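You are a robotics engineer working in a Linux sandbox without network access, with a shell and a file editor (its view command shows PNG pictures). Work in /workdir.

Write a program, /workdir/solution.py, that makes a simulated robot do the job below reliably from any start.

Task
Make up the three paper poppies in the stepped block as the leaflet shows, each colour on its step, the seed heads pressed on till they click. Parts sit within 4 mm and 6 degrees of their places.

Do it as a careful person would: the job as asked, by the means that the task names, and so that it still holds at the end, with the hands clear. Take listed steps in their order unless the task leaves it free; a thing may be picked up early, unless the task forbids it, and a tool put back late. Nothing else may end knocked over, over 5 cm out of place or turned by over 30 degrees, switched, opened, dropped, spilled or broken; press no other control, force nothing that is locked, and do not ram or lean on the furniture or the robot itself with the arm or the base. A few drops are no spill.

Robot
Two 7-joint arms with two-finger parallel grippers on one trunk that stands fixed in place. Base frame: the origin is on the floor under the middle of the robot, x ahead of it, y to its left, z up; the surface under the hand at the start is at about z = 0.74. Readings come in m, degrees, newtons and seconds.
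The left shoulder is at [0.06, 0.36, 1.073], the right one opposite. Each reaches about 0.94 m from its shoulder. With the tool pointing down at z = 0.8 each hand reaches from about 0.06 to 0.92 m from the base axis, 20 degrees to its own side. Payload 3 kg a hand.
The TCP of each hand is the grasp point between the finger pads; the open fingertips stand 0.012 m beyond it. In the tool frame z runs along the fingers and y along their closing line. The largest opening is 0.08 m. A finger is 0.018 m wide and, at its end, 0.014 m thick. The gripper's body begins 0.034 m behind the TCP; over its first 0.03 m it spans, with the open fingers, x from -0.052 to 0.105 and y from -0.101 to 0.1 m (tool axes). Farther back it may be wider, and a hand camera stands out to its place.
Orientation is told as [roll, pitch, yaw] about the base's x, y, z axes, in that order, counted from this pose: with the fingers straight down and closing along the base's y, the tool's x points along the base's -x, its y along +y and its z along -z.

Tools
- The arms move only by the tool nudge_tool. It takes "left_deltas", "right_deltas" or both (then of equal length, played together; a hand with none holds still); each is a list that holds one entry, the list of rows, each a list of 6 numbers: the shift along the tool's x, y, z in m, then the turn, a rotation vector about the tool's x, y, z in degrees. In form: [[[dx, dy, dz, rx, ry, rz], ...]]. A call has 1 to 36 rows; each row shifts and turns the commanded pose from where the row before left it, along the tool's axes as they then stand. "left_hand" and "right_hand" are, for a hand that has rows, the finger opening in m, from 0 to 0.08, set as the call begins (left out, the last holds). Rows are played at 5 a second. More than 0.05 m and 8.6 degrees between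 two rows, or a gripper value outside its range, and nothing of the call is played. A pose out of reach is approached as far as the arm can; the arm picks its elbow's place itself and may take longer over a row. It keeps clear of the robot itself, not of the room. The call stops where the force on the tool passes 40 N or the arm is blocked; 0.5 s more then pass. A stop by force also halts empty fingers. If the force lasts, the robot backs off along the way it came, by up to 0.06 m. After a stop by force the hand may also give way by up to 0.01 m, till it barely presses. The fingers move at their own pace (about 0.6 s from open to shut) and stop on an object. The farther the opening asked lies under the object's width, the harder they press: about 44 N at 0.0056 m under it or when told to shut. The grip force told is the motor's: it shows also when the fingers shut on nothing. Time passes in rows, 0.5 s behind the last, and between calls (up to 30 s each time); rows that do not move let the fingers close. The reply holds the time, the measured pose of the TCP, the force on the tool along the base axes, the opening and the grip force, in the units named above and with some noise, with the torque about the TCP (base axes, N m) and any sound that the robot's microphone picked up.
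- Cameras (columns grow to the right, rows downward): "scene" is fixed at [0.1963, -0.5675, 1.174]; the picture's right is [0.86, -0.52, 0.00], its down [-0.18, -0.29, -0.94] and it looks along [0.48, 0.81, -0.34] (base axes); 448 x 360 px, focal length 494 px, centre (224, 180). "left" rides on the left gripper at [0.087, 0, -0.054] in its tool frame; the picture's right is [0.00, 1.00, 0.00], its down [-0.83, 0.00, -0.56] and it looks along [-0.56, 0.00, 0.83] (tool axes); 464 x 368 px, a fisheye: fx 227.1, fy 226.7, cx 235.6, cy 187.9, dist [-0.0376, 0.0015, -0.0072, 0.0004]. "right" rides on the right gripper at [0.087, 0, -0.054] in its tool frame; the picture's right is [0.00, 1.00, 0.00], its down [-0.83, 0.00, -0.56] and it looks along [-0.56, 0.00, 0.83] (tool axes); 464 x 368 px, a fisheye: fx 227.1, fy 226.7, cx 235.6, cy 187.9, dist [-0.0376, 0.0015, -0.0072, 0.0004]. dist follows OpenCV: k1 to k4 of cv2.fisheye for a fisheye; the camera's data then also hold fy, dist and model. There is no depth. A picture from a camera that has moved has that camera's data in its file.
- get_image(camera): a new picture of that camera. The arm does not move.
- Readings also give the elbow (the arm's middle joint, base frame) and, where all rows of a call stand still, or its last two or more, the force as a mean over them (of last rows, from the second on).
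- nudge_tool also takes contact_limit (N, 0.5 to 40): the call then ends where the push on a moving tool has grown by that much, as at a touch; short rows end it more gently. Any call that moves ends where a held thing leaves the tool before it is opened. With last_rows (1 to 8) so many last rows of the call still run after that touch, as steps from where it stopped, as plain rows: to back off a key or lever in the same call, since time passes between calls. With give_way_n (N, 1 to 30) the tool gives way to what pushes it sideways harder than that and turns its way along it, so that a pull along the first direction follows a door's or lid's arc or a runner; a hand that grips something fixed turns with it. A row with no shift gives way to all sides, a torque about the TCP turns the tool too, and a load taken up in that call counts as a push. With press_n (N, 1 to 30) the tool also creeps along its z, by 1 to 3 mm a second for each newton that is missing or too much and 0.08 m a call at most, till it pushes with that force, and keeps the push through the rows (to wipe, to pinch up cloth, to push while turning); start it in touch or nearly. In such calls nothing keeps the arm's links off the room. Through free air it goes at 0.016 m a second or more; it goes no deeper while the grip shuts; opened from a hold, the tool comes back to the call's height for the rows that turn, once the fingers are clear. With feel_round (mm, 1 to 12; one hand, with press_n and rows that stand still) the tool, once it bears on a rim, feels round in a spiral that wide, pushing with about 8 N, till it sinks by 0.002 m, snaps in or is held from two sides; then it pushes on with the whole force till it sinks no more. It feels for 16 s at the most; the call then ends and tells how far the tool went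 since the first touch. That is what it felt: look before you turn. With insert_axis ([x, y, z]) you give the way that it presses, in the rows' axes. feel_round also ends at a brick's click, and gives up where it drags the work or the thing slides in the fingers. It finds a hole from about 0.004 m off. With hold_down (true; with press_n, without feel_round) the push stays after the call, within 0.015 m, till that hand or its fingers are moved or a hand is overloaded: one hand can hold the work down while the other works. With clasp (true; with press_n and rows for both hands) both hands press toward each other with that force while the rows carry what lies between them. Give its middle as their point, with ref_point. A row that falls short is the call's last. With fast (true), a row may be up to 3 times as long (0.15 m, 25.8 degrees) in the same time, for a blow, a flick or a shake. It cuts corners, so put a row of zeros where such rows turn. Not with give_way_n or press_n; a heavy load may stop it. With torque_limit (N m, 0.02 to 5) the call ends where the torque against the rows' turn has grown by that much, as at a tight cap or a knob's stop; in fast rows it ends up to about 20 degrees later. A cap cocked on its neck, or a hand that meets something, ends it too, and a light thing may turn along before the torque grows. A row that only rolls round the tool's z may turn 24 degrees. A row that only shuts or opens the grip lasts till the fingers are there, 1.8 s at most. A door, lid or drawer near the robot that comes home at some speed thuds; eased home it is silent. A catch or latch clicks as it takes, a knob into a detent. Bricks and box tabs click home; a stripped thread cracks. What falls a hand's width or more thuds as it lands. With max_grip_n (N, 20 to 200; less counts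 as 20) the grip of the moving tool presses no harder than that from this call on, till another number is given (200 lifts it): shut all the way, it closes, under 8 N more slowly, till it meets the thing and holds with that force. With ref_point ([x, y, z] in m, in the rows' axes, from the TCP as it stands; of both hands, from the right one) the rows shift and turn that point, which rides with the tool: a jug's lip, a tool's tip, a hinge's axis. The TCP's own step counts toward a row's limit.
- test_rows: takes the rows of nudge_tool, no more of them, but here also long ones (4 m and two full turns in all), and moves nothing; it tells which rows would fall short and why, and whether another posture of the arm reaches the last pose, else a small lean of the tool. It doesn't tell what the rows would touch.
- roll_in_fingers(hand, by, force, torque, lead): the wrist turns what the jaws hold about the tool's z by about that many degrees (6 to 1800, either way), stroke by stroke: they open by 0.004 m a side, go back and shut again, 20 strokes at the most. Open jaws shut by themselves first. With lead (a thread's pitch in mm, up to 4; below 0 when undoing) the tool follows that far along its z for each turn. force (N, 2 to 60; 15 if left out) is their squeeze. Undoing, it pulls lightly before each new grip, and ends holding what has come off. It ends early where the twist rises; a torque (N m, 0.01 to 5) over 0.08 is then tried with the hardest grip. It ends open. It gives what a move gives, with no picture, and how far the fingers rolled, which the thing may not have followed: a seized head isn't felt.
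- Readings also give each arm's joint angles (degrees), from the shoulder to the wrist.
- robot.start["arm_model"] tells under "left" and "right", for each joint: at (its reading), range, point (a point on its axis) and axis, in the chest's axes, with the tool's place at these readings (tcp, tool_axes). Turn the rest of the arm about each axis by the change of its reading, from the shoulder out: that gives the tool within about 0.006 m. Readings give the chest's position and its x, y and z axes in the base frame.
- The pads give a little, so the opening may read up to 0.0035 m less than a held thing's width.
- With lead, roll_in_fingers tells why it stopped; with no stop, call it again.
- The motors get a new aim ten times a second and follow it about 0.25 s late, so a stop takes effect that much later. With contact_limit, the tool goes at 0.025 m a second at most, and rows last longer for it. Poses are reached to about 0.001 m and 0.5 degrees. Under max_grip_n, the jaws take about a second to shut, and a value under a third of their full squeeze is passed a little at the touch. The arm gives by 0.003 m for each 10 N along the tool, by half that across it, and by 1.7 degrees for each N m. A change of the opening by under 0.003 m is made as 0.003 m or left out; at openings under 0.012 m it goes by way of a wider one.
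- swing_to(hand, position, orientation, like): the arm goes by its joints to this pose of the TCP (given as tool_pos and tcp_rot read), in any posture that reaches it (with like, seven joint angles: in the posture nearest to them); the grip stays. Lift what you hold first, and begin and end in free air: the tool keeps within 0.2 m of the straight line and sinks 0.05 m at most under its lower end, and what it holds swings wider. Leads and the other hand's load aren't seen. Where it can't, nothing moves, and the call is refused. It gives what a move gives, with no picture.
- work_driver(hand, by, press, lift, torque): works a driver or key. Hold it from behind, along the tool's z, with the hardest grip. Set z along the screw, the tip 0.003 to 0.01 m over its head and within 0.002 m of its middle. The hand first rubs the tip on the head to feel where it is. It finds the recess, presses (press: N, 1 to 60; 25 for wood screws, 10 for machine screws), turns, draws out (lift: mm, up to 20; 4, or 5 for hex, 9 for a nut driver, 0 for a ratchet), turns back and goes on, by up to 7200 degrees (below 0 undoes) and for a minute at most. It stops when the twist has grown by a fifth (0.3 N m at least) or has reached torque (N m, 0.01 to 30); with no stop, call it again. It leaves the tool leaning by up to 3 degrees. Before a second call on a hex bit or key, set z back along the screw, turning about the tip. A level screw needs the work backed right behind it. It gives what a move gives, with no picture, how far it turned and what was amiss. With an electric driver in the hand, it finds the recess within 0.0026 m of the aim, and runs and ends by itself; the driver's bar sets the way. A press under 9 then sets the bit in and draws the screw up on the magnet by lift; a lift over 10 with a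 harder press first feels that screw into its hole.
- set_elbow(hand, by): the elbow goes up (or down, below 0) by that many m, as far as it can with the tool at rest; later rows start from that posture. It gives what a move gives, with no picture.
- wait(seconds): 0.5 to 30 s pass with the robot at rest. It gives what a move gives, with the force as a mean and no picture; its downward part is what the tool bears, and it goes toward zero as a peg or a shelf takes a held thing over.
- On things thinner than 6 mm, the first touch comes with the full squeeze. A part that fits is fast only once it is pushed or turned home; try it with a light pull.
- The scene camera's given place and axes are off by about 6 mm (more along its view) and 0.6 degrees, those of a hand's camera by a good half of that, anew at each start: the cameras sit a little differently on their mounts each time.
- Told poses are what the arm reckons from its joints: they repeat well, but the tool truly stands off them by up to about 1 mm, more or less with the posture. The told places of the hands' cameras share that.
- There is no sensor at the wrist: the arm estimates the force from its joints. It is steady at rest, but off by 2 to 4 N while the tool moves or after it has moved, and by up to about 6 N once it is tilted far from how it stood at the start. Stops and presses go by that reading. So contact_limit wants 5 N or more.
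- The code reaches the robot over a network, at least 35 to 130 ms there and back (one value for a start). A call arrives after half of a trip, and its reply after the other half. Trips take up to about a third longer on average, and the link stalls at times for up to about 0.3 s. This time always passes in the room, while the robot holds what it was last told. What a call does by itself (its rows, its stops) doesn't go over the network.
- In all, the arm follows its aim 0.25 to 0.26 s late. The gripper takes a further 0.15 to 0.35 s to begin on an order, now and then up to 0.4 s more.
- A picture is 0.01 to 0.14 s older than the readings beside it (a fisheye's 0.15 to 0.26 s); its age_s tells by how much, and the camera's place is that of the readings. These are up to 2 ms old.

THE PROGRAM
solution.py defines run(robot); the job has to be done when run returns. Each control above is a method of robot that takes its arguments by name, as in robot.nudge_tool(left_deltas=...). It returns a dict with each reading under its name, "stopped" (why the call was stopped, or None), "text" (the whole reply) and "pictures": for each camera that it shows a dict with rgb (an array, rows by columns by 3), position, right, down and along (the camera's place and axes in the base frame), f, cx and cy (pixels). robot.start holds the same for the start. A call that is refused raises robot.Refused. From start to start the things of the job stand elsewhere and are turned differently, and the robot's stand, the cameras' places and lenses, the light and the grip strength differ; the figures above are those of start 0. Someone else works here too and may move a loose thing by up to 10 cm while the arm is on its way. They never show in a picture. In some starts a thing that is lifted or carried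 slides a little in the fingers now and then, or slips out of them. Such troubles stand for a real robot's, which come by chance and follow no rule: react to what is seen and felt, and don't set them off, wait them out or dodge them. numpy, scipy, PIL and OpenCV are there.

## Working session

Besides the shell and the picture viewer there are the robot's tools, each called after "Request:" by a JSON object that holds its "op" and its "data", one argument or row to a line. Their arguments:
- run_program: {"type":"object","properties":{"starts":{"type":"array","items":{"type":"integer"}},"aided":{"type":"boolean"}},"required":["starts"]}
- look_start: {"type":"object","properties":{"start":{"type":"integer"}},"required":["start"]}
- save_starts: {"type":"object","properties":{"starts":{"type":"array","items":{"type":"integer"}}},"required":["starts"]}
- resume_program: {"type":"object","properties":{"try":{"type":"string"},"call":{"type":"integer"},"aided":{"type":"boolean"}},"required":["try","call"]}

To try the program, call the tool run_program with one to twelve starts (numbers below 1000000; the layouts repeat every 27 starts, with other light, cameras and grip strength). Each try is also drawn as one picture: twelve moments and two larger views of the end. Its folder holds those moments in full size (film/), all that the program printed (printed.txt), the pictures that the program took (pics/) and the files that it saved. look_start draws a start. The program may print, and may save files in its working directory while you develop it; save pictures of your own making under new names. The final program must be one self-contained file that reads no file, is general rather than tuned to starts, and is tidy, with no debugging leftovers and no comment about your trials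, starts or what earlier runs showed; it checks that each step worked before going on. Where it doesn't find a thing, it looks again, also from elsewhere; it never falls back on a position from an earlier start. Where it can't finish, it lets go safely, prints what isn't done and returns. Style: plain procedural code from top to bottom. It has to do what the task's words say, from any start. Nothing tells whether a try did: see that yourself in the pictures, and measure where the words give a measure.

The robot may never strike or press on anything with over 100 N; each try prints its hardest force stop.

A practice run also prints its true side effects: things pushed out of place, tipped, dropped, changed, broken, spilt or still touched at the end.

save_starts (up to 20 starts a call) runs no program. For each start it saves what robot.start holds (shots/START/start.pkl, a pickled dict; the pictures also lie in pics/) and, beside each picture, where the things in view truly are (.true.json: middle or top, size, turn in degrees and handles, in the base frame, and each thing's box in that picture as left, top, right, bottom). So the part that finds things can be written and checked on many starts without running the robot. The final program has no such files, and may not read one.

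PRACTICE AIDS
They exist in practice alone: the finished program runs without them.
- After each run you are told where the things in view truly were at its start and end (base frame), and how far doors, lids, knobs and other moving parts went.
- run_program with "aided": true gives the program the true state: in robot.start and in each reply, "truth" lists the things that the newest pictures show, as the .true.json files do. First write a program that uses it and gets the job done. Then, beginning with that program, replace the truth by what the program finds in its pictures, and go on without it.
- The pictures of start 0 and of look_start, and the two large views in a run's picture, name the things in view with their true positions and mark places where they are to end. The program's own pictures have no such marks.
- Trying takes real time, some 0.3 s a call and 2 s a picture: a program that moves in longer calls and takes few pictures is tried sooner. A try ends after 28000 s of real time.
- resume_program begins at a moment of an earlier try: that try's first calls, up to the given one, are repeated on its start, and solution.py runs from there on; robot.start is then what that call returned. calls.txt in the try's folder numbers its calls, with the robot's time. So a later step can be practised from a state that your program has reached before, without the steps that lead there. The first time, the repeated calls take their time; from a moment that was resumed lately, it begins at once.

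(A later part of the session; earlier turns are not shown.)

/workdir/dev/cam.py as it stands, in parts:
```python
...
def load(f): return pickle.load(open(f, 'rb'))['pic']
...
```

```bash
cd /workdir && cat dev/p3.py dev/p4.py
```

```text
# ---------------------------------------------------------------- moving and looking

SIDE = {'left': 1, 'right': -1}
OTHER = {'left': 'right', 'right': 'left'}
CRUISE = 1.03
STILL = [[0.0] * 6]


class Trouble(Exception):
    """A step did not go as planned."""


def shoulder(hand):
    return np.array([0.06, 0.36 * SIDE[hand], 1.073])


def tool(job, hand):
    return frame(job['reply'][hand + '_tool_pos'], turn('xyz', job['reply'][hand + '_tcp_rot']) @ tool_axes(0))


def opening_of(job, hand):
    return job['reply'][hand + '_opening']


def bearing(hand, pose):
    return heading(pose[:3, 3] - shoulder(hand))


def wrist_turn(hand, pose):
    """Degrees by which the wrist is turned from the middle of its range."""
    return (heading(pose[:3, 1]) - bearing(hand, pose) + 45 * SIDE[hand] + 90) % 360 - 180


def rows_through(hand, poses, step=0.045):
    """Rows along straight lines through these poses, turning the way round that the wrist can go."""
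    path = poses[:1]
    for start, goal in zip(poses, poses[1:]):
        spin = wrist_turn(hand, goal) + bearing(hand, goal) - wrist_turn(hand, start) - bearing(hand, start)
        lean = Rotation.from_matrix((turn('z', spin) @ start[:3, :3]).T @ goal[:3, :3]).as_rotvec(degrees=True)
        shift = goal[:3, 3] - start[:3, 3]
        count = int(max(np.linalg.norm(shift) / step, (abs(spin) + np.linalg.norm(lean)) / 8)) + 1
        for t in np.arange(1, count + 1) / count:
            leaning = Rotation.from_rotvec(t * lean, degrees=True).as_matrix()
            path.append(frame(start[:3, 3] + t * shift, turn('z', t * spin) @ start[:3, :3] @ leaning))
    steps = [np.linalg.inv(a) @ b for a, b in zip(path, path[1:])]
    return [[*map(float, s[:3, 3]), *map(float, Rotation.from_matrix(s[:3, :3]).as_rotvec(degrees=True))]
            for s in steps]


def play(job, hand, rows, opening=None, **options):
    """Plays rows; returns why they were stopped, if they were."""
    if opening is not None:
        options[hand + '_hand'] = opening
    for first in range(0, len(rows), 36):
        job['reply'] = job['robot'].nudge_tool(**{hand + '_deltas': [rows[first:first + 36]]}, **options)
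        job['heard'] += [line for line in job['reply']['text'].splitlines() if line.startswith('heard')]
        if job['reply']['stopped']:
            break
    return job['reply']['stopped']


def set_fingers(job, hand, opening, force=20):
    play(job, hand, STILL * 7, opening, max_grip_n=force)
    return opening_of(job, hand)


def head_for(job, hand, poses, step, **options):
    """Goes through these poses; returns why it was stopped, and how far from the last it ended.

    Rows count from the commanded pose, which is not told: it is reckoned between the goal and the measured pose.
    """
    stopped = play(job, hand, rows_through(hand, [job['aim'][hand], *poses], step) + STILL, **options)
    goal, reached = poses[-1], tool(job, hand)
    miss = reached[:3, 3] - goal[:3, 3]
    twist = Rotation.from_matrix(reached[:3, :3] @ goal[:3, :3].T).as_rotvec()
    if stopped or np.linalg.norm(miss) > 0.004 or np.linalg.norm(twist) > 0.03:
        job['aim'][hand] = reached
    else:
        job['aim'][hand] = frame(goal[:3, 3] + 0.4 * miss, Rotation.from_rotvec(0.4 * twist).as_matrix() @ goal[:3, :3])
    return stopped, np.linalg.norm(miss)


def move(job, hand, *poses, step=0.045, **options):
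    """Moves through free air."""
    stopped, miss = head_for(job, hand, poses, step, **options)
    if stopped or miss > 0.015:
        raise Trouble(f'the {hand} hand did not get there: {stopped or "out of reach"}')
    return miss


def settle(job, hand, goal):
    for _ in range(4):
        if move(job, hand, goal, step=0.01) < 0.8 * MM:
            break


def feel_to(job, hand, goal):
    """Moves slowly till a touch, and returns how far from the goal that is. A stop that does not recur was none."""
    last = np.inf
    for limit in (6, 5, 5, 5):
        stopped, miss = head_for(job, hand, [goal], 0.004, contact_limit=limit)
        if not stopped or miss < 0.002 or last - miss < 0.002 or 'as much as was asked' not in stopped:
            break
        last = miss
        head_for(job, hand, [tool(job, hand) @ frame([0, 0, -0.001])], 0.004)
    return miss


def aloft(pose):
    return shifted(pose, UP * max(CRUISE - pose[2, 3], 0))


def travel(job, hand, goal, **options):
    """Goes up, over and down, and keeps the elbow up."""
    move(job, hand, aloft(job['aim'][hand]), aloft(goal), **options)
    if abs(job['reply'][hand + '_joint angles'][2]) > 20:
        job['reply'] = job['robot'].set_elbow(hand=hand, by=0.2)
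    if goal[2, 3] < CRUISE:
        move(job, hand, goal)


def park(job, hand):
    rest = frame((0.42, 0.5 * SIDE[hand], 1.05), tool_axes(0))
    if apart(tool(job, hand), rest) > 0.02:
        travel(job, hand, rest)


def in_reach(job, hand, pose):
    rows = rows_through(hand, [tool(job, hand), aloft(tool(job, hand)), aloft(pose), pose], 1)
    return len(rows) > 36 or 'every row is in reach' in job['robot'].test_rows(**{hand + '_deltas': [rows]})


def snapshot(job, hand):
    return job['robot'].get_image(camera=hand)['pictures'][hand]


def view_of(job, hand, picture, pose, opening):
    view = make_view(picture, pose @ job['mount'][hand], job['wood'][hand])
    view['tool'] = pose
    return hide(view, finger_pieces(opening) + PALM, pose)


def look(job, hand):
    return view_of(job, hand, snapshot(job, hand), tool(job, hand), opening_of(job, hand))


# ---------------------------------------------------------------- planning

# Heights are the part's foot over the stem's foot: where it meets its guide, where it is let go, where it ends.
# Openings: to come over the part, to grip it, the range read while holding it, to let it go on the stem.
PARTS = {
    'stem': dict(grip=0.106, meets=0.024, let_go=0.0005, seat=0, spins=range(0, 360, 15), force=40, play=0.0012,
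                 free=0.022, shut=0, holding=(0.005, 0.0095), loose=0.022),
    'collar': dict(grip=0.014, meets=0.137, let_go=0.090, seat=0.050, spins=(0, 180), force=20, play=0.0006,
                   free=0.034, shut=0, holding=(0.012, 0.020), loose=0.028),
    'large': dict(grip=0.026, meets=0.137, let_go=0.113, seat=0.112, spins=range(36, 360, 72), force=20, play=0.0015,
                  free=0.026, shut=0.0395, holding=(0.033, 0.0385), loose=0.026),
    'small': dict(grip=0.024, meets=0.137, let_go=0.125, seat=0.120, spins=range(0, 360, 90), force=20, play=0.0015,
                  free=0.072, shut=0, holding=(0.042, 0.056), loose=0.058),
    'head': dict(grip=0.0045, meets=0.137, let_go=0.131, seat=0.128, spins=range(0, 360, 15), force=25, play=0.001,
                 free=0.044, shut=0, holding=(0.014, 0.033), loose=0.022),
}
LEAF_YAWS = (35, -53, 20)
HEAD_TO_PRESS = frame((0, 0, 0.0305), tool_axes(0))
MARGINS = (1, 2, 4, 7)
ENOUGH, AMPLE = -5, 2.5


def facts(kind):
    return PARTS[kind.split()[0]]


def cloud(xs, ys, zs):
    return box(*(np.linspace(a, b, int(abs(b - a) / 9) + 2) for a, b in (xs, ys, zs)))


BODY = np.vstack([cloud((-21, 21), (-102, 102), (-34, -60)), cloud((-30, 30), (-102, 102), (-75, -105)),
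                  cloud((-52, -30), (-18, 18), (-40, -77)), cloud((80, 105), (-15, 15), (-45, -75)),
                  cloud((30, 100), (-12, 12), (-80, -90)), cloud((-15, 15), (-100, 90), (-145, -145)),
                  lathe(*((45, -z) for z in range(105, 200, 12)))])


def hand_points(opening):
    half = opening / MM / 2
    finger = np.vstack([cloud((-9, 9), (half, half + 14), (12, -5)), cloud((-10, 10), (half + 15, half + 22), (-11, -11)),
                        cloud((-12, 12), (half + 20, half + 30), (-18, -34))])
    return np.vstack([finger, finger * [1, -1, 1], BODY])


def forearm(hand, pose):
    """Points under the wrist and the forearm, and how much farther the arm could stretch."""
    wrist = carry(pose, [0, 0, -0.207])
    back = shoulder(hand) - wrist
    joint = wrist + 0.088 * unit(back - (back @ pose[:3, 2]) * pose[:3, 2])
    span = np.linalg.norm(shoulder(hand) - joint)
    along = min((0.393 ** 2 + span ** 2 - 0.327 ** 2) / (2 * span), 0.393)
    elbow = joint + unit(shoulder(hand) - joint) * along + UP * (0.393 ** 2 - along ** 2) ** 0.5
    axis = np.vstack([np.linspace(wrist, joint, 5), np.linspace(joint, (joint + elbow) / 2, 9)])
    return (axis[:, None] + lathe((50, -25), (25, -52))).reshape(-1, 3), 0.719 - span


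def cells(points):
    index = np.rint((points[..., :2] - GRID[0, 0]) / CELL).astype(np.int32)
    return np.clip(index, 0, np.array(GRID.shape[:2], np.int32) - 1)


def widened(heights, by):
    return cv2.dilate(heights, cv2.getStructuringElement(cv2.MORPH_ELLIPSE, (2 * by + 1, 2 * by + 1)))


def relief(things):
    """Height of these things over the table, for each cell."""
    heights = np.zeros(GRID.shape[:2], np.float32)
    for thing in things:
        for points, _ in SHAPES[thing['kind']]:
            points = carry(thing['pose'], points)
            hull = cv2.convexHull(cells(points)[:, ::-1].copy())
            heights = np.maximum(heights, cv2.fillConvexPoly(0 * heights, hull, points[:, 2].max() - TABLE))
    return heights


def unknown_things(views, known):
    """Heights up to which something else may stand: no view sees the table through there."""
    layers = np.cumprod([from_above(views, 'table', z) == 0 for z in np.arange(0.04, 0.26, 0.04)], 0).sum(0)
    layers[(widened(relief(known), 7) > 0) | (GRID[..., 0] < 0.36)] = 0
    heights = np.where(layers > 0, 0.04 * layers + 0.02, 0).astype(np.float32)
    return [widened(heights, by) for by in (2, 6, 11)]


def surroundings(things):
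    """The relief of these things, grown by each of the margins."""
    heights = relief(things)
    return [widened(heights + (heights > 0) * np.float32(by * 1.7 * MM), by) for by in MARGINS]


def rate(job, hand, pose, opening, around):
    """How good a pose of the hand is: 4 with room all round, less where it is tight or awkward."""
    arm, slack = forearm(hand, pose)
    slack = min(slack, forearm(hand, aloft(pose))[1] + 0.004)
    twist = abs(wrist_turn(hand, pose))
    points = np.vstack([carry(pose, hand_points(opening)), arm])
    height, at = points[:, 2] - TABLE, tuple(cells(points).T)
    room = sum((height > level[at]).all() for level in around)
    if slack < 0.002 or twist > 150 or not room or carry(pose, BODY)[:, 2].min() < TABLE + 0.005:
        return -np.inf
    crowding = sum((height < level[at]).mean() ** 0.5 for level in job['unknown'])
    return room - 4 * crowding - angle(pose[:3, 2], -UP) / 40 - (twist / 150) ** 4 - 0.004 / slack


def seat_of(job, kind, step, height='seat', spin=0):
    """A part's pose on the stem of a step."""
    yaw = spin + (LEAF_YAWS[step] if kind == 'collar' else 0)
    return job['block'] @ frame(HOLES[step] + UP * (facts(kind)[height] - PARTS['stem']['meets']), turn('z', yaw))


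def flower(job, step, kinds):
    return [{'kind': kind, 'pose': seat_of(job, kind, step)} for kind in kinds]


def recipe(step):
    return ['stem', 'collar', 'large ' + COLOURS[step], 'small ' + COLOURS[step], 'head']


def things_there(job, but_part=None, but_step=None, finished=False):
    """What stands on the table now, or at worst once the flowers are finished."""
    things = [{'kind': 'block', 'pose': job['block']}, *job['fixtures']]
    things += [part for part in job['loose'] if part is not but_part and not (finished and part['kind'] == 'stem')]
    for step in range(3):
        if step != but_step:
            things += flower(job, step, recipe(step) if finished else job['built'][step])
    return things


def grasps(part, for_building):
    """Tool poses that grip a part; only some of them hold it as it has to be held for building."""
    kind, pose = part['kind'], part['pose']
    point, pitches = carry(pose, UP * facts(kind)['grip']), (0, 12, -12, 22, -22, 30, -30, 38, 45)
    yaws = np.arange(0, 360, 15)
    if kind == 'collar':
        yaws = heading(pose[:3, 0]) + np.array([0, 180, 15, 195, -15, 165])
    if kind == 'head' and for_building:
        yaws = [heading(pose[:3, 2])]
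    elif kind == 'head':
        point = middle(kind, pose)
        yaws = heading(pose[:3, 2]) + np.array([0, 20, -20, 90, 100, 80, 180, 200, 160, 270, 280, 260])
    if kind.startswith('large') or (for_building and kind != 'stem'):
        pitches = (0,)
    for pitch in pitches:
        lowest = TABLE + 0.002 + 0.012 * np.cos(np.radians(pitch)) + 0.009 * np.sin(np.radians(abs(pitch)))
        for yaw in yaws:
            pose = frame(point, tool_axes(yaw, pitch)) @ frame([0, 0, -0.005])
            yield shifted(pose, UP * max(lowest - pose[2, 3], 0))


def picker(job, kind):
    """The builder takes parts up itself, but a head is handed to it, so that it holds the head by the top."""
    return OTHER[job['builder']] if kind == 'head' else job['builder']


def rated_grasps(job, part, around, for_building):
    """(rating, hand, tool pose) for the grasps that can be made, the best first."""
    hands = [picker(job, part['kind'])] if for_building else SIDE
    rated = [(rate(job, hand, pose, facts(part['kind'])['free'], around), hand, pose)
             for hand in hands for pose in grasps(part, for_building)]
    return sorted((grasp for grasp in rated if grasp[0] > ENOUGH), key=lambda grasp: -grasp[0])


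def best_rating(job, part, around, for_building):
    return max([-np.inf] + [grasp[0] for grasp in rated_grasps(job, part, around, for_building)])


def best_spin(job, kind, step, held, around):
    """(rating, spin) for the best way round to put on a part that sits at `held` in the builder's hand."""
    return max((rate(job, job['builder'], seat_of(job, kind, step, 'let_go', spin) @ np.linalg.inv(held),
                     facts(kind)['loose'], around), spin) for spin in facts(kind)['spins'])


def building_grasps(job, part, step):
    """The grasps of a part, rated by how well it can be taken up and put on."""
    rated = rated_grasps(job, part, surroundings(things_there(job, part)), True)[:16]
    if part['kind'] == 'head':
        return rated
    around = surroundings(things_there(job, part, step))
    rated = [(rating - 4 + best_spin(job, part['kind'], step, np.linalg.inv(pose) @ part['pose'], around)[0], hand, pose)
             for rating, hand, pose in rated]
    return sorted((grasp for grasp in rated if grasp[0] > -np.inf), key=lambda grasp: -grasp[0])


def should_move(job, part, its_turn):
    """Whether a part is better moved to a free spot now than taken up where it lies at its turn."""
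    later = surroundings(things_there(job, part, finished=not its_turn))
    staying = best_rating(job, part, later, True)
    if part['kind'] == 'stem' or staying >= AMPLE:
        return False
    moving = best_rating(job, part, surroundings(things_there(job, part)), False)
    return moving > staying + 0.7 and (moving >= AMPLE or moving >= best_rating(job, part, later, False))


def free_spot(job, hand, part, held):
    """A tool pose that sets a held part down where it is easily taken up for building."""
    kind, resting = part['kind'], part['pose']
    now, later = (surroundings(things_there(job, part, finished=finished)) for finished in (False, True))
    taken = (later[0] > 0) | (now[0] > 0) | (job['unknown'][0] > 0) | ~job['bare']
    space = cv2.distanceTransform((~taken).astype(np.uint8), cv2.DIST_L2, 5) * CELL
    far = np.maximum(*(np.linalg.norm(GRID - shoulder(h)[:2], axis=-1) for h in (hand, picker(job, kind))))
    way = np.linalg.norm(GRID - resting[:2, 3], axis=-1)
    worth = np.where((far < 0.75) & (GRID[..., 0] > 0.36) & (space > 0.05), np.minimum(space, 0.09) - 0.03 * way, -1)
    options = []
    for cell in np.argsort(-worth[::8, ::8], axis=None)[:25]:
        place = GRID[::8, ::8].reshape(-1, 2)[cell]
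        for yaw in range(0, 360, 45):
            centre = middle(kind, resting)
            pose = frame([*place, centre[2]], turn('z', yaw)) @ frame(-centre) @ resting
            rating = rate(job, hand, pose @ np.linalg.inv(held), facts(kind)['free'], now)
            if rating > ENOUGH:
                rating = min(rating, best_rating(job, {'kind': kind, 'pose': pose}, later, True))
                options.append((rating, pose @ np.linalg.inv(held)))
        if any(rating > 3.3 for rating, _ in options):
            break
    if not options:
        raise Trouble(f'there is no free spot for the {kind}')
    return max(options, key=lambda option: option[0])[1]
```

```bash
cd /workdir && cat dev/p5.py dev/dbg.py
```

```text
# ---------------------------------------------------------------- the survey

SURVEY = {'left': [(0.42, 0.3, 0), (0.42, 0.55, 0), (0.74, 0.55, 0), (0.79, 0.42, 180), (0.78, 0.14, 180),
                   (0.7, 0.2, 0), (0.42, 0.08, 0)],
          'right': [(0.42, -0.15, 0), (0.6, 0.0, 0), (0.78, -0.12, 180), (0.74, -0.15, 0)]}
FOUND, CONFIRMED = 0.5, 0.35


def in_hand(job):
    """The held part as a thing in the room, in a list that is empty if nothing is held."""
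    held = job['held']
    return [{'kind': held['kind'], 'pose': tool(job, held['hand']) @ held['pose']}] if held else []


def look_round(job, shift, sideways):
    views = []
    for hand, places in SURVEY.items():
        park(job, OTHER[hand])
        shots = []
        for x, y, yaw in places:
            axes = tool_axes(-SIDE[hand] * (yaw + (90 - yaw) * sideways))
            travel(job, hand, frame([x + shift[0], y + shift[1], 1.05], axes))
            shots.append((snapshot(job, hand), tool(job, hand), in_hand(job)))
        if hand not in job['mount']:
            pictures = [shot[0] for shot in shots]
            job['wood'][hand] = np.median(pictures[0]['rgb'][20:200, 90:380], (0, 1))
            job['mount'][hand], match = camera_mount(pictures, job['wood'][hand])
            if match < FOUND:
                job['mount'][hand] = CAMERA
        views += [hide_things(view_of(job, hand, picture, pose, opening_of(job, hand)), held)
                  for picture, pose, held in shots]
    return views


def still_needed(job):
    kinds = [kind for step in range(3) for kind in recipe(step)[len(job['built'][step]):]]
    for thing in in_hand(job):
        kinds.remove(thing['kind'])
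    return kinds


def without_flowers(job, views):
    built = [thing for step in range(3) for thing in flower(job, step, job['built'][step])]
    return [hide_things(view, built) for view in views]


def find_block(job, views):
    """The block's pose and match; it is looked for where it was, too, since flowers hide much of it."""
    guesses = [pose for pose, _ in detect('block', views)] + ([job['block']] if 'block' in job else [])
    found = [fit_resting('block', guess, without_flowers({**job, 'block': guess}, nearest_views(views, guess)))
             for guess in guesses]
    return max(found, key=lambda tried: tried[1], default=(None, 0))


def find_loose(job, views):
    views = without_flowers(job, views)
    needed, parts = still_needed(job), []
    for kind in dict.fromkeys(needed):
        found = []
        for pose, match in detect(kind, views):
            if match > FOUND and all(apart(pose, other) > 0.015 for other in found):
                found.append(pose)
        parts += [{'kind': kind, 'pose': pose} for pose in found[:needed.count(kind)]]
    return parts


def survey(job):
    """Finds the block, the loose parts and what else is in the way; looks from elsewhere while some are missing."""
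    views = []
    for shift, sideways in (((0, 0), 0), ((-0.06, -0.05), 0.5), ((-0.03, 0.05), 1)):
        views += look_round(job, shift, sideways)
        block, match = find_block(job, views)
        if match > FOUND:
            job['block'] = block
            job['loose'] = find_loose(job, views)
            if len(job['loose']) == len(still_needed(job)):
                break
    if match <= FOUND:
        raise Trouble('the block is not to be seen')
    job.setdefault('builder', 'left' if job['block'][1, 3] > 0 else 'right')
    stems = sorted((part['pose'][:3, 3] for part in job['loose'] if part['kind'] == 'stem'), key=lambda foot: foot[1])
    if len(stems) == 3:
        rack = frame([*stems[1][:2], TABLE], turn('z', heading(stems[2] - stems[0])))
        job['fixtures'] = [{'kind': 'rack', 'pose': rack}]
    job['unknown'] = unknown_things(views, things_there(job))
    job['bare'] = from_above(views, 'table', 0) > 0
    job['surveyed'] = True


# ---------------------------------------------------------------- taking parts up and setting them down

def close_look(part, views):
    """The pose of a loose part from close views."""
    kind, pose = part['kind'], part['pose']
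    if kind == 'stem':
        found = fit(SHAPES[kind], pose, views, np.array([4, 4, 0.5]), np.array([1, 1, 0]), reach=12)
    else:
        guesses = [pose]
        if len(views) == 1:
            guesses += resting_guesses(kind, middle(kind, pose)[:2], heading(pose[:3, 2 if kind == 'head' else 0]))
        found = max((fit_resting(kind, guess, views, 12) for guess in guesses), key=lambda tried: tried[1])
    if found[1] < CONFIRMED or np.linalg.norm(middle(kind, found[0]) - middle(kind, pose)) > 0.015:
        raise Trouble(f'the {kind} is not where it was')
    return found[0]


def nearest_grasp(part, like, for_building):
    return min(grasps(part, for_building), key=lambda pose: np.linalg.norm(pose[:3, :3] - like[:3, :3]))


def check_hold(job):
    least, most = facts(job['held']['kind'])['holding']
    if not least < opening_of(job, job['held']['hand']) < most:
        kind, job['held'] = job['held']['kind'], None
        raise Trouble(f'the {kind} is not in the hand')


def take_up(job, part, rated, for_building):
    """Takes a loose part with the first of the rated grasps that the arm reaches."""
    kind, how = part['kind'], facts(part['kind'])
    hand, planned = next(((hand, pose) for _, hand, pose in rated if in_reach(job, hand, pose)), (None, None))
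    if hand is None:
        raise Trouble(f'no hand can get at the {kind}')
    park(job, OTHER[hand])
    travel(job, hand, shifted(planned, UP * 0.04), opening=how['free'], max_grip_n=how['force'])
    views = [look(job, hand)]
    part['pose'] = close_look(part, views)
    grasp = nearest_grasp(part, planned, for_building)
    if angle(grasp[:3, 1], planned[:3, 1]) > 20:
        return
    move(job, hand, shifted(grasp, UP * 0.034))
    if feel_to(job, hand, grasp) > 0.003:
        raise Trouble(f'something is in the way at the {kind}')
    views.append(look(job, hand))
    part['pose'] = close_look(part, views)
    settle(job, hand, frame(nearest_grasp(part, grasp, for_building)[:3, 3], grasp[:3, :3]))
    width = set_fingers(job, hand, how['shut'], how['force'])
    if not how['holding'][0] < width < how['holding'][1]:
        set_fingers(job, hand, how['free'])
        raise Trouble(f'the fingers missed the {kind}')
    job['loose'] = [other for other in job['loose'] if other is not part]
    job['held'] = {'kind': kind, 'hand': hand, 'pose': np.linalg.inv(tool(job, hand)) @ part['pose'],
                   'rested': part['pose'], 'for_building': for_building}
    move(job, hand, shifted(tool(job, hand), UP * 0.04), step=0.01)
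    check_hold(job)


def set_down(job):
    held = job['held']
    kind, hand = held['kind'], held['hand']
    spot = free_spot(job, hand, {'kind': kind, 'pose': held['rested']}, held['pose'])
    park(job, OTHER[hand])
    travel(job, hand, shifted(spot, UP * 0.025))
    check_hold(job)
    feel_to(job, hand, shifted(spot, UP * 0.001))
    set_fingers(job, hand, facts(kind)['free'])
    part = {'kind': kind, 'pose': spot @ held['pose']}
    job['held'] = None
    job['loose'].append(part)
    move(job, hand, shifted(spot, UP * 0.045), step=0.015)
    part['pose'] = close_look(part, [look(job, hand)])


def make_room(job, kind):
    """Moves the parts to free spots that could not be taken up well where they lie."""
    for part in list(job['loose']):
        if part.get('moved', 0) < 2 and should_move(job, part, part['kind'] == kind):
            take_up(job, part, rated_grasps(job, part, surroundings(things_there(job, part)), False), False)
            if job['held']:
                set_down(job)
                job['loose'][-1]['moved'] = part.get('moved', 0) + 1


def fetch(job, kind, step):
    choices = [(part, building_grasps(job, part, step)) for part in job['loose'] if part['kind'] == kind]
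    choices = [(part, rated) for part, rated in choices if rated]
    if not choices:
        raise Trouble(f'no {kind} is within reach')
    take_up(job, *max(choices, key=lambda choice: choice[1][0][0]), True)


# ---------------------------------------------------------------- building

PLANTED = [(lathe((4.3, 24), (4.3, 112)), 'green'), *SHAPES['stem'][1:]]
SEARCH = [np.zeros(3)] + [turn('z', a) @ [r, 0, 0] for r, stride in ((1.6, 60), (3, 40)) for a in range(0, 360, stride)]


def tipped(a, b):
    """The least rotation that brings direction a to direction b."""
    return Rotation.align_vectors([b], [a])[0].as_matrix()


def squared(kind, pose):
    """A part's pose in the hand once the pads have centred it."""
    point = carry(pose, UP * facts(kind)['grip'])
    return frame(point * [1, 0, 1], tipped(pose[:3, 2], pose[:3, 2] * [1, 0, 1])) @ frame(-point) @ pose


def measure_hold(job, views):
    """Fits the held part in the hand's own axes: it may have slid or swung between the pads."""
    held = job['held']
    kind = held['kind']
    views = [{**view, 'pose': job['mount'][held['hand']]} for view in views]
    guess, shape = squared(kind, held['pose']), SHAPES[kind]
    if kind.startswith('small'):
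        squeeze = np.eye(3) - 0.1 * np.outer(guess[1, :3], guess[1, :3])
        shape = [(points @ squeeze, colour) for points, colour in shape]
    spin = 0 if kind in ('stem', 'head') else 5
    held['pose'], match = fit(shape, guess, views, np.array([0.3, 0.3, 1]), np.array([0.3, 1, spin]),
                              about=frame(carry(guess, UP * facts(kind)['grip'])), reach=10)
    if match < 0.3:
        raise Trouble(f'the {kind} does not sit in the hand as it should')


def hand_over(job):
    """The other hand holds the head by its black end; the builder takes it by the top."""
    taker = job['builder']
    giver = OTHER[taker]
    park(job, taker)
    travel(job, giver, frame((0.45, 0, 1.0), tool_axes(-90 * SIDE[giver], -45)))
    check_hold(job)
    measure_hold(job, [look(job, giver)])
    head = in_hand(job)[0]['pose']
    axes = tool_axes(-90 * SIDE[taker], -45)
    grasp = frame(carry(head, HEAD_TO_PRESS[:3, 3]), tipped(axes[:, 2], -head[:3, 2]) @ axes)
    views = []
    for aside in (-0.02, 0.02):
        move(job, taker, grasp @ frame([0, aside, -0.045]), opening=0.034)
        views.append(look(job, taker))
    head, match = fit(SHAPES['head'][1:], head, views, 2, 0.5, about=grasp, reach=10)
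    if match < 0.3:
        raise Trouble('the head is not seen in the other hand')
    grasp = frame(carry(head, HEAD_TO_PRESS[:3, 3]), grasp[:3, :3])
    settle(job, taker, grasp @ frame([0, 0, -0.018]))
    if feel_to(job, taker, grasp) > 0.003:
        raise Trouble('the hands touch')
    if not 0.013 < set_fingers(job, taker, 0, 200) < 0.02:
        set_fingers(job, taker, 0.034)
        raise Trouble('the fingers missed the head')
    job['held'].update(hand=taker, pose=np.linalg.inv(tool(job, taker)) @ head)
    set_fingers(job, giver, 0.034)
    move(job, taker, grasp @ frame([0, 0, -0.08]), step=0.02)
    check_hold(job)
    park(job, giver)


def find_mouth(job, step, views):
    """Where the next part has to enter: the step's hole, or the tip of the stem that stands in it."""
    built = job['built'][step]
    if not built:
        block, match = fit_resting('block', job['block'], views)
        if match > FOUND:
            job['block'] = block
            hole = frame(carry(block, HOLES[step]))
            pose, match = fit([(lathe((4.7, 0)), 'hole')], hole, views, np.array([1, 1, 0.3]), 0, reach=4)
        point = np.zeros(3)
    elif len(built) < 3:
        shape = PLANTED + [(carry(frame(UP * 0.05), SHAPES['collar'][0][0]), 'green')] * (len(built) - 1)
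        pose, match = fit(shape, seat_of(job, 'stem', step), views, np.array([1.5, 1.5, 0.4]), np.array([1, 1, 0]))
        point = UP * PARTS['collar']['meets']
    else:
        guesses = [seat_of(job, built[2], step, spin=spin) for spin in (0, 24, 48)]
        pose, match = best_fit(SHAPES[built[2]][:-1], guesses, views, np.array([3, 3, 0.4]), np.array([1, 1, 20]),
                               about=frame(seat_of(job, 'head', step, 'meets')[:3, 3]))
        point = UP * (PARTS['large']['meets'] - PARTS['large']['seat'])
    if match < 0.4:
        raise Trouble(f'the {COLOURS[step]} flower is not where it was')
    return carry(pose, point)


def press_home(job, hand, top):
    """Presses a head on with the shut fingertips, in small steps till it clicks, and eases off."""
    touch = frame(top + UP * 0.012, tool(job, hand)[:3, :3])
    set_fingers(job, hand, 0)
    settle(job, hand, shifted(touch, UP * 0.003))
    resting = job['reply'][hand + '_contact_force'][2]
    job['heard'].clear()

    def push(by):
        pose = tool(job, hand)
        goal = shifted(pose, [*(top[:2] - pose[:2, 3]) / 2, -by])
        play(job, hand, rows_through(hand, [pose, goal], 0.0015) + STILL * 2)
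        job['aim'][hand] = tool(job, hand)
        return job['reply'][hand + '_contact_force'][2] - resting

    for _ in range(20):
        force = push(0.002)
        if job['heard'] or force > 34 or tool(job, hand)[2, 3] < touch[2, 3] - 0.008:
            break
    for _ in range(8):
        if force > 2:
            force = push(-0.004)
    move(job, hand, shifted(touch, UP * 0.035), step=0.01, opening=0.03)
    return any('snap' in sound or 'click' in sound for sound in job['heard'])


def turn_leaves(job, step):
    """Turns a collar that is on its stem the way the leaflet shows: a touch may have spun it in the fingers."""
    hand = job['held']['hand']
    measure_hold(job, [hide_things(look(job, hand), flower(job, step, ['stem']))])
    collar = in_hand(job)[0]['pose']
    miss = (heading(seat_of(job, 'collar', step)[:3, 0]) - heading(collar[:3, 0]) + 90) % 180 - 90
    if abs(miss) > 1.5:
        move(job, hand, frame(collar[:3, 3], turn('z', miss)) @ frame(-collar[:3, 3]) @ job['aim'][hand])


def check_seated(job, kind, step, view):
    """Makes sure from a picture that a part sits on its stem; a small cup is hidden by the large one."""
    kind = recipe(step)[2] if kind.startswith('small') else kind
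    shape = {'stem': PLANTED, 'head': SHAPES['head'][1:]}.get(kind, SHAPES[kind])
    seat = seat_of(job, kind, step)
    guesses = [seat_of(job, kind, step, spin=spin) for spin in ((0, 24, 48) if 'large' in kind else (0,))]
    pose, match = best_fit(shape, guesses, [view], np.array([2, 2, 2]), np.array([2, 2, 15]))
    if match < 0.4 or np.linalg.norm(pose[:3, 3] - seat[:3, 3]) > 0.006 or angle(pose[:3, 2], UP) > 8:
        raise Trouble(f'the {kind} does not sit on the {COLOURS[step]} flower')


def put_on(job, step):
    held = job['held']
    kind, hand, how = held['kind'], held['hand'], facts(held['kind'])
    rating, spin = best_spin(job, kind, step, held['pose'], surroundings(things_there(job, but_step=step)))
    if rating == -np.inf:
        raise Trouble(f'the hand cannot bring the {kind} to its place')
    entry = seat_of(job, kind, step, 'meets', spin)
    over = shifted(entry, UP * 0.026) @ np.linalg.inv(squared(kind, held['pose']))
    park(job, OTHER[hand])
    travel(job, hand, over @ frame([0, -0.025, 0]))
    views = [look(job, hand)]
    move(job, hand, over @ frame([0, 0.025, 0]))
    views.append(look(job, hand))
    check_hold(job)
    measure_hold(job, [hide_things(view, flower(job, step, job['built'][step])) for view in views])
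    views = [hide_things(view, [{'kind': kind, 'pose': view['tool'] @ held['pose']}]) for view in views]
    entry = frame(find_mouth(job, step, views), entry[:3, :3]) @ np.linalg.inv(held['pose'])
    depth = how['meets'] - how['let_go']
    move(job, hand, shifted(entry, UP * 0.015))
    height = 0
    for offset in np.multiply(SEARCH, how['play']):
        settle(job, hand, shifted(entry, offset + UP * (height + 0.004)))
        if feel_to(job, hand, shifted(entry, offset - UP * depth)) < depth / 3 + 0.0005:
            break
        check_hold(job)
        height = tool(job, hand)[2, 3] - entry[2, 3]
    else:
        raise Trouble(f'the {kind} does not go on')
    check_hold(job)
    if kind == 'collar':
        turn_leaves(job, step)
    set_fingers(job, hand, how['loose'])
    job['held'] = None
    move(job, hand, shifted(tool(job, hand), UP * 0.045), step=0.01)
    check_seated(job, kind, step, look(job, hand))
    job['built'][step].append(kind)
    if kind == 'head':
        top = carry(entry @ held['pose'], UP * 0.0305) + UP * (how['seat'] + 0.0015 - how['meets'])
        if not press_home(job, hand, top):
            print(f'The head of the {COLOURS[step]} flower did not click.')


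def add_part(job, kind, step):
    if not job['surveyed']:
        survey(job)
    if job['held'] and not job['held']['for_building']:
        set_down(job)
    for _ in range(3):
        if not job['held']:
            make_room(job, kind)
            fetch(job, kind, step)
    if not job['held']:
        raise Trouble(f'the {kind} does not lie as it seems to')
    if job['held']['hand'] != job['builder']:
        hand_over(job)
    put_on(job, step)


def recover(job):
    """Gets the hands clear after a trouble, and has the table looked over anew."""
    job['surveyed'] = False
    for hand in SIDE:
        head_for(job, hand, [aloft(tool(job, hand))], 0.015)
    if job['held']:
        check_hold(job)


def run(robot):
    job = {'robot': robot, 'reply': robot.start, 'heard': [], 'mount': {}, 'wood': {}, 'surveyed': False,
           'loose': [], 'fixtures': [], 'held': None, 'built': [[], [], []]}
    job['aim'] = {hand: tool(job, hand) for hand in SIDE}
    for layer in range(5):
        for step in (2, 1, 0):
            kind = recipe(step)[layer]
            for attempt in range(4):
                try:
                    add_part(job, kind, step)
                    break
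                except Trouble as trouble:
                    print(f'{trouble}; trying again')
                    try:
                        recover(job)
                    except Trouble as trouble:
                        print(trouble)
            else:
                print(f'Not done: the {kind} of the {COLOURS[step]} flower and what comes after it.')
                return
    for hand in SIDE:
        park(job, hand)
    print('The three poppies are made up.')


# ================================================================ DEV ONLY
import pickle, time, sys
np.set_printoptions(precision=1, suppress=True, linewidth=200)
LOG = open('log.txt', 'w'); DBG = {'n': 0, 'truth': None, 'calls': 0}
def log(*a):
    print(*a, file=LOG); LOG.flush()
def wrap(name, before=None, after=None):
    f = globals()[name]
    def g(*a, **k):
        if before: before(*a, **k)
        r = f(*a, **k)
        if after: after(r, *a, **k)
        return r
    globals()[name] = g
def tkind(t):
    n = t['name']
    return n.replace(' petal cup', '') if 'cup' in n else n.split()[-1]
def snapshot(job, hand):
    r = job['robot'].get_image(camera=hand); p = r['pictures'][hand]
    DBG['n'] += 1; DBG['truth'] = r.get('truth')
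    st = {k: v for k, v in job['reply'].items() if k not in ('pictures', 'truth')}
    keep = {k: v for k, v in job.items() if k in ('mount', 'wood', 'held', 'built', 'block', 'loose', 'fixtures', 'builder')}
    pickle.dump({'pic': p, 'truth': r.get('truth'), 'state': st, 'hand': hand, 'job': keep, 'why': [f.name for f in __import__('traceback').extract_stack()][-5:]}, open('p%03d.pkl' % DBG['n'], 'wb'))
    log('  pic', DBG['n'], hand)
    return p
def vs(kind, pose):
    if not DBG['truth']: return ''
    c = carry(pose, UP * {'stem': .0685, 'collar': .011, 'head': .0155, 'large': .0145, 'small': .0135}.get(kind.split()[0], .027))
    ts = [t for t in DBG['truth'] if tkind(t) == kind]
    if not ts: return 'no truth'
    t = min(ts, key=lambda t: np.linalg.norm(c - t['centre']))
    ax = pose[:3, 2] if kind == 'head' else pose[:3, 0]
    return f"est-true {(c - t['centre']) * 1000} tilt {angle(pose[:3, 2], UP):.1f}/{t['tilt']} yaw {heading(ax):.0f}/{t['yaw']}"
def a_play(r, job, hand, rows, opening=None, **o):
    DBG['calls'] += 1
    rp = job['reply']
    ex = [l for l in rp['text'].split('\n') if not l.startswith(('left_', 'right_', 'chest', 'time_s', 'pictures', 'left joints', 'right joints', 'stopped in'))]
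    log(f"    t={rp['time_s']:.0f} {hand[0]} n={len(rows)} {[f.name for f in __import__('traceback').extract_stack() if f.name not in ('g','head_for','a_play')][-1]}", np.array(rp[hand + '_tool_pos']) * 1000, rp[hand + '_tcp_rot'], 'F', rp[hand + '_contact_force'], 'op', rp[hand + '_opening'], (r or '')[:110], ex or '')
wrap('play', after=a_play)
def a_fit(r, *a, **k): DBG['match'] = r[1]
wrap('fit', after=a_fit); wrap('best_fit', after=a_fit); wrap('fit_resting', after=a_fit)
def a_rest(r, *a, **k): DBG['best'] = max(DBG.get('best', 0), r[1])
wrap('fit_resting', after=a_rest)
wrap('close_look', lambda *a: DBG.update(best=0), after=lambda r, part, views: log(f"  close {part['kind']} v{len(views)} m{max(DBG['match'], DBG['best']):.2f} moved {(r[:3, 3] - part['pose'][:3, 3]) * 1000}", vs(part['kind'], r)))
def b_hold(job, views): DBG['h0'] = squared(job['held']['kind'], job['held']['pose'])
def a_hold(r, job, views):
    h = job['held']; d = h['pose'][:3, 3] - DBG['h0'][:3, 3]
    log(f"  hold {h['kind']} m{DBG['match']:.2f} at {h['pose'][:3, 3] * 1000} change {d * 1000} {angle(h['pose'][:3, 2], DBG['h0'][:3, 2]):.1f}deg", vs(h['kind'], tool(job, h['hand']) @ h['pose']))
wrap('measure_hold', b_hold, a_hold)
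wrap('find_mouth', after=lambda r, job, step, views: log(f"  mouth m{DBG['match']:.2f} {r * 1000} off nominal {(r - seat_of(job, job['held']['kind'], step, 'meets')[:3, 3]) * 1000}"))
wrap('check_seated', lambda job, kind, step, view: log('  seated?', kind, vs(kind, seat_of(job, kind, step))), lambda r, *a: log(f"  seated m{DBG['match']:.2f}"))
wrap('take_up', lambda job, part, rated, b: log(f"TAKE {part['kind']} at {part['pose'][:3, 3] * 1000} build={b}", [(round(float(r), 1), h[0], round(heading(p[:3, 1]) - 90), round(angle(p[:3, 2], -UP))) for r, h, p in rated[:3]]))
wrap('put_on', lambda job, step: log('PUT', job['held']['kind'], step, 'call', DBG['calls']))
wrap('set_down', lambda job: log('DOWN', job['held']['kind']))
wrap('hand_over', lambda job: log('OVER'))
wrap('feel_to', after=lambda r, job, hand, goal: log(f'  feel short {(tool(job, hand)[:3, 3] - goal[:3, 3]) * 1000}'))
wrap('survey', lambda job: log('SURVEY'), lambda r, job: log('SURVEYED', len(job['loose']), 'of', len(still_needed(job)), [np.round((job['mount'][h] - CAMERA)[:3, 3] * 1000, 1) for h in SIDE]))
_init = Trouble.__init__
Trouble.__init__ = lambda self, m: (log('TROUBLE', m, 'match', DBG.get('match')), _init(self, m))[1]
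wrap('run', after=lambda r, robot: print('cpu', round(time.process_time()), 'pics', DBG['n'], 'calls', DBG['calls']))


wrap('press_home', after=lambda r, job, *a: log('  pressed', r, job['heard']))
```

```bash
cd /workdir && cat tmp/off.py tmp/sm.py tmp/st.py tmp/res.py; ls runs; python3 -c "
import pickle
d=pickle.load(open('runs/020_start10/p020.pkl','rb'))
for t in d['truth']: print(t)
print(d['why'], d['state'].keys())
"
```

```text
import sys,os,pickle; sys.path[:0]=['/workdir/dev','/workdir/tmp']
import glob
for f in sorted(glob.glob('/workdir/dev/p[1-9].py')): exec(compile(open(f).read(),f,'exec'))
np.set_printoptions(precision=2,suppress=True,linewidth=200)
def ld(f): return pickle.load(open(f,'rb'))
def toolpose(st,h): return frame(st[h+'_tool_pos'],turn('xyz',st[h+'_tcp_rot'])@np.diag([-1.,1,-1]))
def woodof(pic): return np.median(pic['rgb'][20:200,90:380].reshape(-1,3).astype(np.float32),0)
def draw(view,items,span=None,n=400,gain=150):
    """zoom on items [(shape,pose)]"""
    allp=np.vstack([carry(p,q) for s,p in items[:1] for q,_ in s]);uv=project(view,allp)
    c=(uv.min(0)+uv.max(0))/2;span=span or max(uv.max(0)-uv.min(0))*1.15+10;sc=n/span
    u,v=np.meshgrid(np.arange(n),np.arange(n))
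    m=np.stack([c[0]-(u-n/2)/sc,c[1]-(v-n/2)/sc],-1).astype(np.float32)
    im=cv2.remap(view['rgb'],m[...,0],m[...,1],cv2.INTER_CUBIC)
    im=np.ascontiguousarray(np.clip(im*[1.17,1,.75]*gain,0,255).astype(np.uint8)[:,:,::-1])
    for s,p in items:
        P,N,px,off=edges(s,p,view,2.5)
        for q,o in zip(project(view,P),off):
            x=((c-q)*sc+n/2).round().astype(int)
            cv2.circle(im,tuple(int(a) for a in x),1,(255,255,0) if abs(o)<1.5 else (0,0,255),-1)
    return im
def tile(I,cols,out='/workdir/tmp/z.png'):
    I=list(I)
    while len(I)%cols: I.append(np.zeros_like(I[0]))
    cv2.imwrite(out,np.vstack([np.hstack(I[i:i+cols]) for i in range(0,len(I),cols)]))
def txt(im,t): cv2.putText(im,str(t),(2,16),0,.5,(0,255,255),1);return im
def dpose(a,b):
    d=np.linalg.inv(a)@b;return np.r_[d[:3,3]*1000,Rotation.from_matrix(d[:3,:3]).as_rotvec(degrees=True)]
def kind(t):
    n=t['name']
    return n.replace(' petal cup','') if 'cup' in n else n.split()[-1]
def truepose(t):
    k=kind(t);c=np.array(t['centre']);z0=t['foot_top_z'][0]
    if k=='head' and t['tilt']>45:
        R=turn('z',t['yaw'])@turn('y',90);return frame(c-R[:,2]*.0155,R)
    return frame([c[0],c[1],z0],turn('z',t['yaw']))
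def descend(cost,x,step=.5,rounds=3):
    x=np.array(x,float);c=cost(x)
    for r in range(rounds):
        for i in range(len(x)):
            for sg in(1,-1):
                ok=False
                while True:
                    y=x.copy();y[i]+=sg*step;d=cost(y)
                    if d<c: x,c,ok=y,d,True
                    else: break
                if ok: break
        step*=.6
    return x,c
def ecost(o,cap=2.5): return np.minimum(np.nan_to_num(o,nan=cap)**2,cap*cap)
def surveyviews(run,pat='s*.pkl'):
    D=[ld(f) for f in sorted(glob.glob(f'/workdir/runs/{run}/{pat}'))];V=[];TR={}
    for h,ds in(('left',D[:6]),('right',D[6:])):
        wood=woodof(ds[0]['pic']);M,q=camera_mount([d['pic'] for d in ds],wood)
        for d in ds:
            T=toolpose(d['state'],h);V.append(hide(make_view(d['pic'],T@M,wood),finger_pieces(.08)+PALM,T))
            for t in d['truth']: TR[t['name'],tuple(t['centre'])]=t
    return V,list(TR.values())
def report(k,found,TR):
    o=[]
    for p,q in found:
        ts=[t for t in TR if kind(t)==k];c=middle(k,p)
        t=min(ts,key=lambda t:np.linalg.norm(c[:2]-t['centre'][:2]));e=np.linalg.norm(c[:2]-t['centre'][:2])*1000
        ax=p[:3,2] if k=='head' else p[:3,0];per={'collar':180}.get(k,360)
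        ye=(heading(ax)-t['yaw']+per/2)%per-per/2 if k in('head','collar','block') else 0
        o.append(f'{q:.2f}/{e:.1f}mm/{ye:.0f}' if e<15 else f'[{q:.2f} FALSE {c[0]:.2f},{c[1]:.2f}]')
    return f'{k}: '+'  '.join(o)

def rdir(run):
    return glob.glob(f'/workdir/runs/{run[0]:03d}_start{run[1]}' if isinstance(run,tuple) else f'/workdir/runs/{run:03d}_start*')[0]
def pk(run,n):
    return ld(f'{rdir(run)}/p{n:03d}.pkl')
def vw(run,n,job=None):
    d=pk(run,n);job=job or d['job'];h=d['hand']
    return view_of(job,h,d['pic'],toolpose(d['state'],h),d['state'][h+'_opening'])
def raw(run,ns,cols=3,sc=1.2):
    I=[]
    for n in ns:
        d=pk(run,n);i=cv2.resize(d['pic']['rgb'][::-1,::-1,::-1],None,fx=sc,fy=sc,interpolation=cv2.INTER_CUBIC)
        i=np.clip(i*(150/np.percentile(i,80)),0,255).astype(np.uint8)
        I.append(txt(np.ascontiguousarray(i),f"{n} {d['hand']} {d['why'][-3]}"))
    tile(I,cols)
from off import *
import re
def listing(run,starts,pat):
    out=[]
    for s in starts:
        L=open(rdir((run,s))+'/log.txt').read().splitlines();n=None
        for l in L:
            m=re.match(r'  pic (\d+)',l)
            if m: n=int(m.group(1))
            elif re.search(pat,l): out.append((s,n,l))
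    return out
if __name__=='__main__':
    A=listing(18,[1,3,4,6,7,8],r'close small \w+ v1')
    I=[]
    for s,n,l in A[::2][:12]:
        d=pk((18,s),n);v=vw((18,s),n);k=' '.join(l.split()[1:3])
        t=min([t for t in d['truth'] if kind(t)==k],key=lambda t:np.linalg.norm(v['tool'][:2,3]-t['centre'][:2]))
        p=truepose(t)
        p,m=max((fit_resting(k,g,[v],12) for g in resting_guesses(k,p[:2,3],0)),key=lambda x:x[1])
        I.append(txt(draw(v,[(SHAPES[k],p)],n=330),f"{s}/{n} {m:.2f} dy {(heading(p[:3,0])-t['yaw'])%90:.0f}"))
    tile(I,4)
from sm import *
def parse(l):
    m=re.search(r'\[(.*?)\] \[(.*?)\] F',l)
    return frame(np.fromstring(m.group(1),sep=' ')/1000,turn('xyz',np.fromstring(m.group(2),sep=','))@tool_axes(0))
def cases(runs,K='stem'):
  for run in runs:
    for dd in sorted(glob.glob(f'/workdir/runs/{run:03d}_start*')):
        s=int(dd.split('start')[1]);L=open(dd+'/log.txt').read().splitlines();n=0
        for i,l in enumerate(L):
            m=re.match(r'  pic (\d+)',l)
            if m:n=int(m.group(1))
            if l.startswith('TROUBLE') and 'go on' in l: break
            if l.startswith('  hold '+K) and L[i+1].startswith('  mouth'):
                mouth=np.fromstring(re.search(r'\[(.*?)\]',L[i+1]).group(1),sep=' ')/1000
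                T=[];j=i+2
                while L[j].startswith('    t=') or L[j].startswith('  feel'):
                    if L[j].startswith('  feel'):
                        k=j-1
                        T.append((parse(L[k]),float(re.findall(r'-?[\d.]+',L[j])[2]),[parse(x) for x in L[i+2:j] if ' move ' in x][-1]))
                    j+=1
                yield (run,s),n,mouth,T,l
if __name__=='__main__':
  for r,n,mouth,T,l in cases([18,20]):
    d=pk(r,n);job=d['job'];step=[k for k in (2,1,0) if not job['built'][k]][0]
    V=[vw(r,m) for m in (n-1,n)];measure_hold(job,V);H=job['held']['pose']
    ax=T[0][0][:3,:3];ex=unit(np.cross(ax[:,1],-UP));ex=np.array([ex,ax[:,1]])
    print(r,n,'pitch %3.0f'%np.degrees(np.arcsin(ax[2,0])),len(T),' '.join('(%.1f,%.1f|%.1f)'%(*(ex@((p if z>8 else q)@H)[:3,3]-ex@mouth)*1000,z) for p,z,q in T[:4]))
"""summary of a run: python3 res.py RUN"""
import sys,glob,re,os,pickle
import numpy as np
run=int(sys.argv[1])
for d in sorted(glob.glob(f'/workdir/runs/{run:03d}_start*'),key=lambda d:int(d.split('start')[1])):
    L=open(d+'/log.txt').read().splitlines() if os.path.exists(d+'/log.txt') else []
    print('==',os.path.basename(d),'|',' / '.join(open(d+'/printed.txt').read().splitlines())[:600], '| moves',sum(l.startswith('DOWN') for l in L), 'retries',sum(1 for l in L if l.startswith('  feel short') and float(re.findall(r'-?[\d.]+',l)[2])>3))
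    n=0
    for l in L:
        m=re.match(r'  pic (\d+)',l)
        if m:n=int(m.group(1))
        if 'thud' in l or 'crack' in l or ('left the' in l) or 'slip' in l: print('   p%d'%n,l.strip()[:230])
        if l.startswith('TROUBLE'): print('   p%d'%n,l[:120])
        if l.startswith('  hold'):
            m=re.search(r'm([\d.]+) at \[(.*?)\] change \[(.*?)\] ([\d.]+)deg',l)
            if np.linalg.norm(np.fromstring(m.group(3),sep=' '))>2.3 or float(m.group(4))>2.5 or float(m.group(1))<.42: print('   p%d'%n,l[:150])
002_start1
004_start0
005_start0
006_start0
007_start0
008_start0
009_start27
010_start0
011_start0
012_start0
013_start15
013_start2
013_start4
013_start5
014_start27
014_start9
015_start27
016_start0
017_start0
018_start1
018_start3
018_start4
018_start6
018_start7
018_start8
019_start8
020_start10
020_start11
020_start12
020_start13
020_start14
020_start15
020_start16
020_start17
020_start18
020_start2
020_start5
020_start9
021_start10
{'name': 'stepped block', 'centre': [0.693, 0.251, 0.767], 'size': [0.282, 0.072, 0.054], 'yaw': -91.0, 'tilt': 0, 'foot_top_z': [0.74, 0.794]}
{'name': 'poppy stem', 'centre': [0.775, 0.138, 0.814], 'size': [0.016, 0.016, 0.137], 'yaw': -89.0, 'tilt': 0, 'foot_top_z': [0.746, 0.883]}
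{'name': 'leaf collar', 'centre': [0.541, 0.487, 0.751], 'size': [0.088, 0.024, 0.021], 'yaw': -63.0, 'tilt': 0, 'foot_top_z': [0.74, 0.761]}
{'name': 'large orange petal cup', 'centre': [0.453, 0.06, 0.754], 'size': [0.084, 0.08, 0.029], 'yaw': 98.0, 'tilt': 0, 'foot_top_z': [0.74, 0.769]}
{'name': 'small orange petal cup', 'centre': [0.441, 0.195, 0.753], 'size': [0.058, 0.055, 0.027], 'yaw': 131.0, 'tilt': 0, 'foot_top_z': [0.74, 0.767]}
{'name': 'poppy stem', 'centre': [0.776, 0.086, 0.814], 'size': [0.016, 0.016, 0.137], 'yaw': -89.0, 'tilt': 0, 'foot_top_z': [0.746, 0.883]}
{'name': 'leaf collar', 'centre': [0.503, 0.317, 0.751], 'size': [0.088, 0.024, 0.021], 'yaw': 91.0, 'tilt': 0, 'foot_top_z': [0.74, 0.761]}
{'name': 'large yellow petal cup', 'centre': [0.398, 0.559, 0.754], 'size': [0.084, 0.08, 0.029], 'yaw': 105.0, 'tilt': 0, 'foot_top_z': [0.74, 0.769]}
{'name': 'small yellow petal cup', 'centre': [0.789, 0.247, 0.753], 'size': [0.058, 0.055, 0.027], 'yaw': -48.0, 'tilt': 0, 'foot_top_z': [0.74, 0.767]}
{'name': 'poppy stem', 'centre': [0.776, 0.034, 0.814], 'size': [0.016, 0.016, 0.137], 'yaw': -89.0, 'tilt': 0, 'foot_top_z': [0.746, 0.883]}
{'name': 'leaf collar', 'centre': [0.555, 0.054, 0.751], 'size': [0.088, 0.024, 0.021], 'yaw': -102.0, 'tilt': 0, 'foot_top_z': [0.74, 0.761]}
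{'name': 'large pink petal cup', 'centre': [0.769, 0.542, 0.754], 'size': [0.084, 0.08, 0.029], 'yaw': -108.0, 'tilt': 0, 'foot_top_z': [0.74, 0.769]}
{'name': 'small pink petal cup', 'centre': [0.81, 0.408, 0.753], 'size': [0.058, 0.055, 0.027], 'yaw': 78.0, 'tilt': 0, 'foot_top_z': [0.74, 0.767]}
{'name': 'seed head', 'centre': [0.848, 0.094, 0.749], 'size': [0.018, 0.018, 0.031], 'yaw': -117.0, 'tilt': 90, 'foot_top_z': [0.74, 0.758]}
{'name': 'seed head', 'centre': [0.418, -0.09, 0.749], 'size': [0.018, 0.018, 0.031], 'yaw': 18.0, 'tilt': 90, 'foot_top_z': [0.739, 0.759]}
{'name': 'seed head', 'centre': [0.37, 0.316, 0.749], 'size': [0.018, 0.018, 0.031], 'yaw': -15.0, 'tilt': 90, 'foot_top_z': [0.739, 0.759]}
['make_room', 'g', 'set_down', 'look', 'snapshot'] dict_keys(['stopped', 'text', 'time_s', 'left_tool_pos', 'left_tcp_rot', 'left_contact_force', 'left_wrist_torque', 'left_opening', 'left_finger_force', 'left_joint angles', 'left_elbow', 'right_tool_pos', 'right_tcp_rot', 'right_contact_force', 'right_wrist_torque', 'right_opening', 'right_finger_force', 'right_joint angles', 'right_elbow', "left joints allow a turn about the tool's z of", 'chest position', 'chest axes'])
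```

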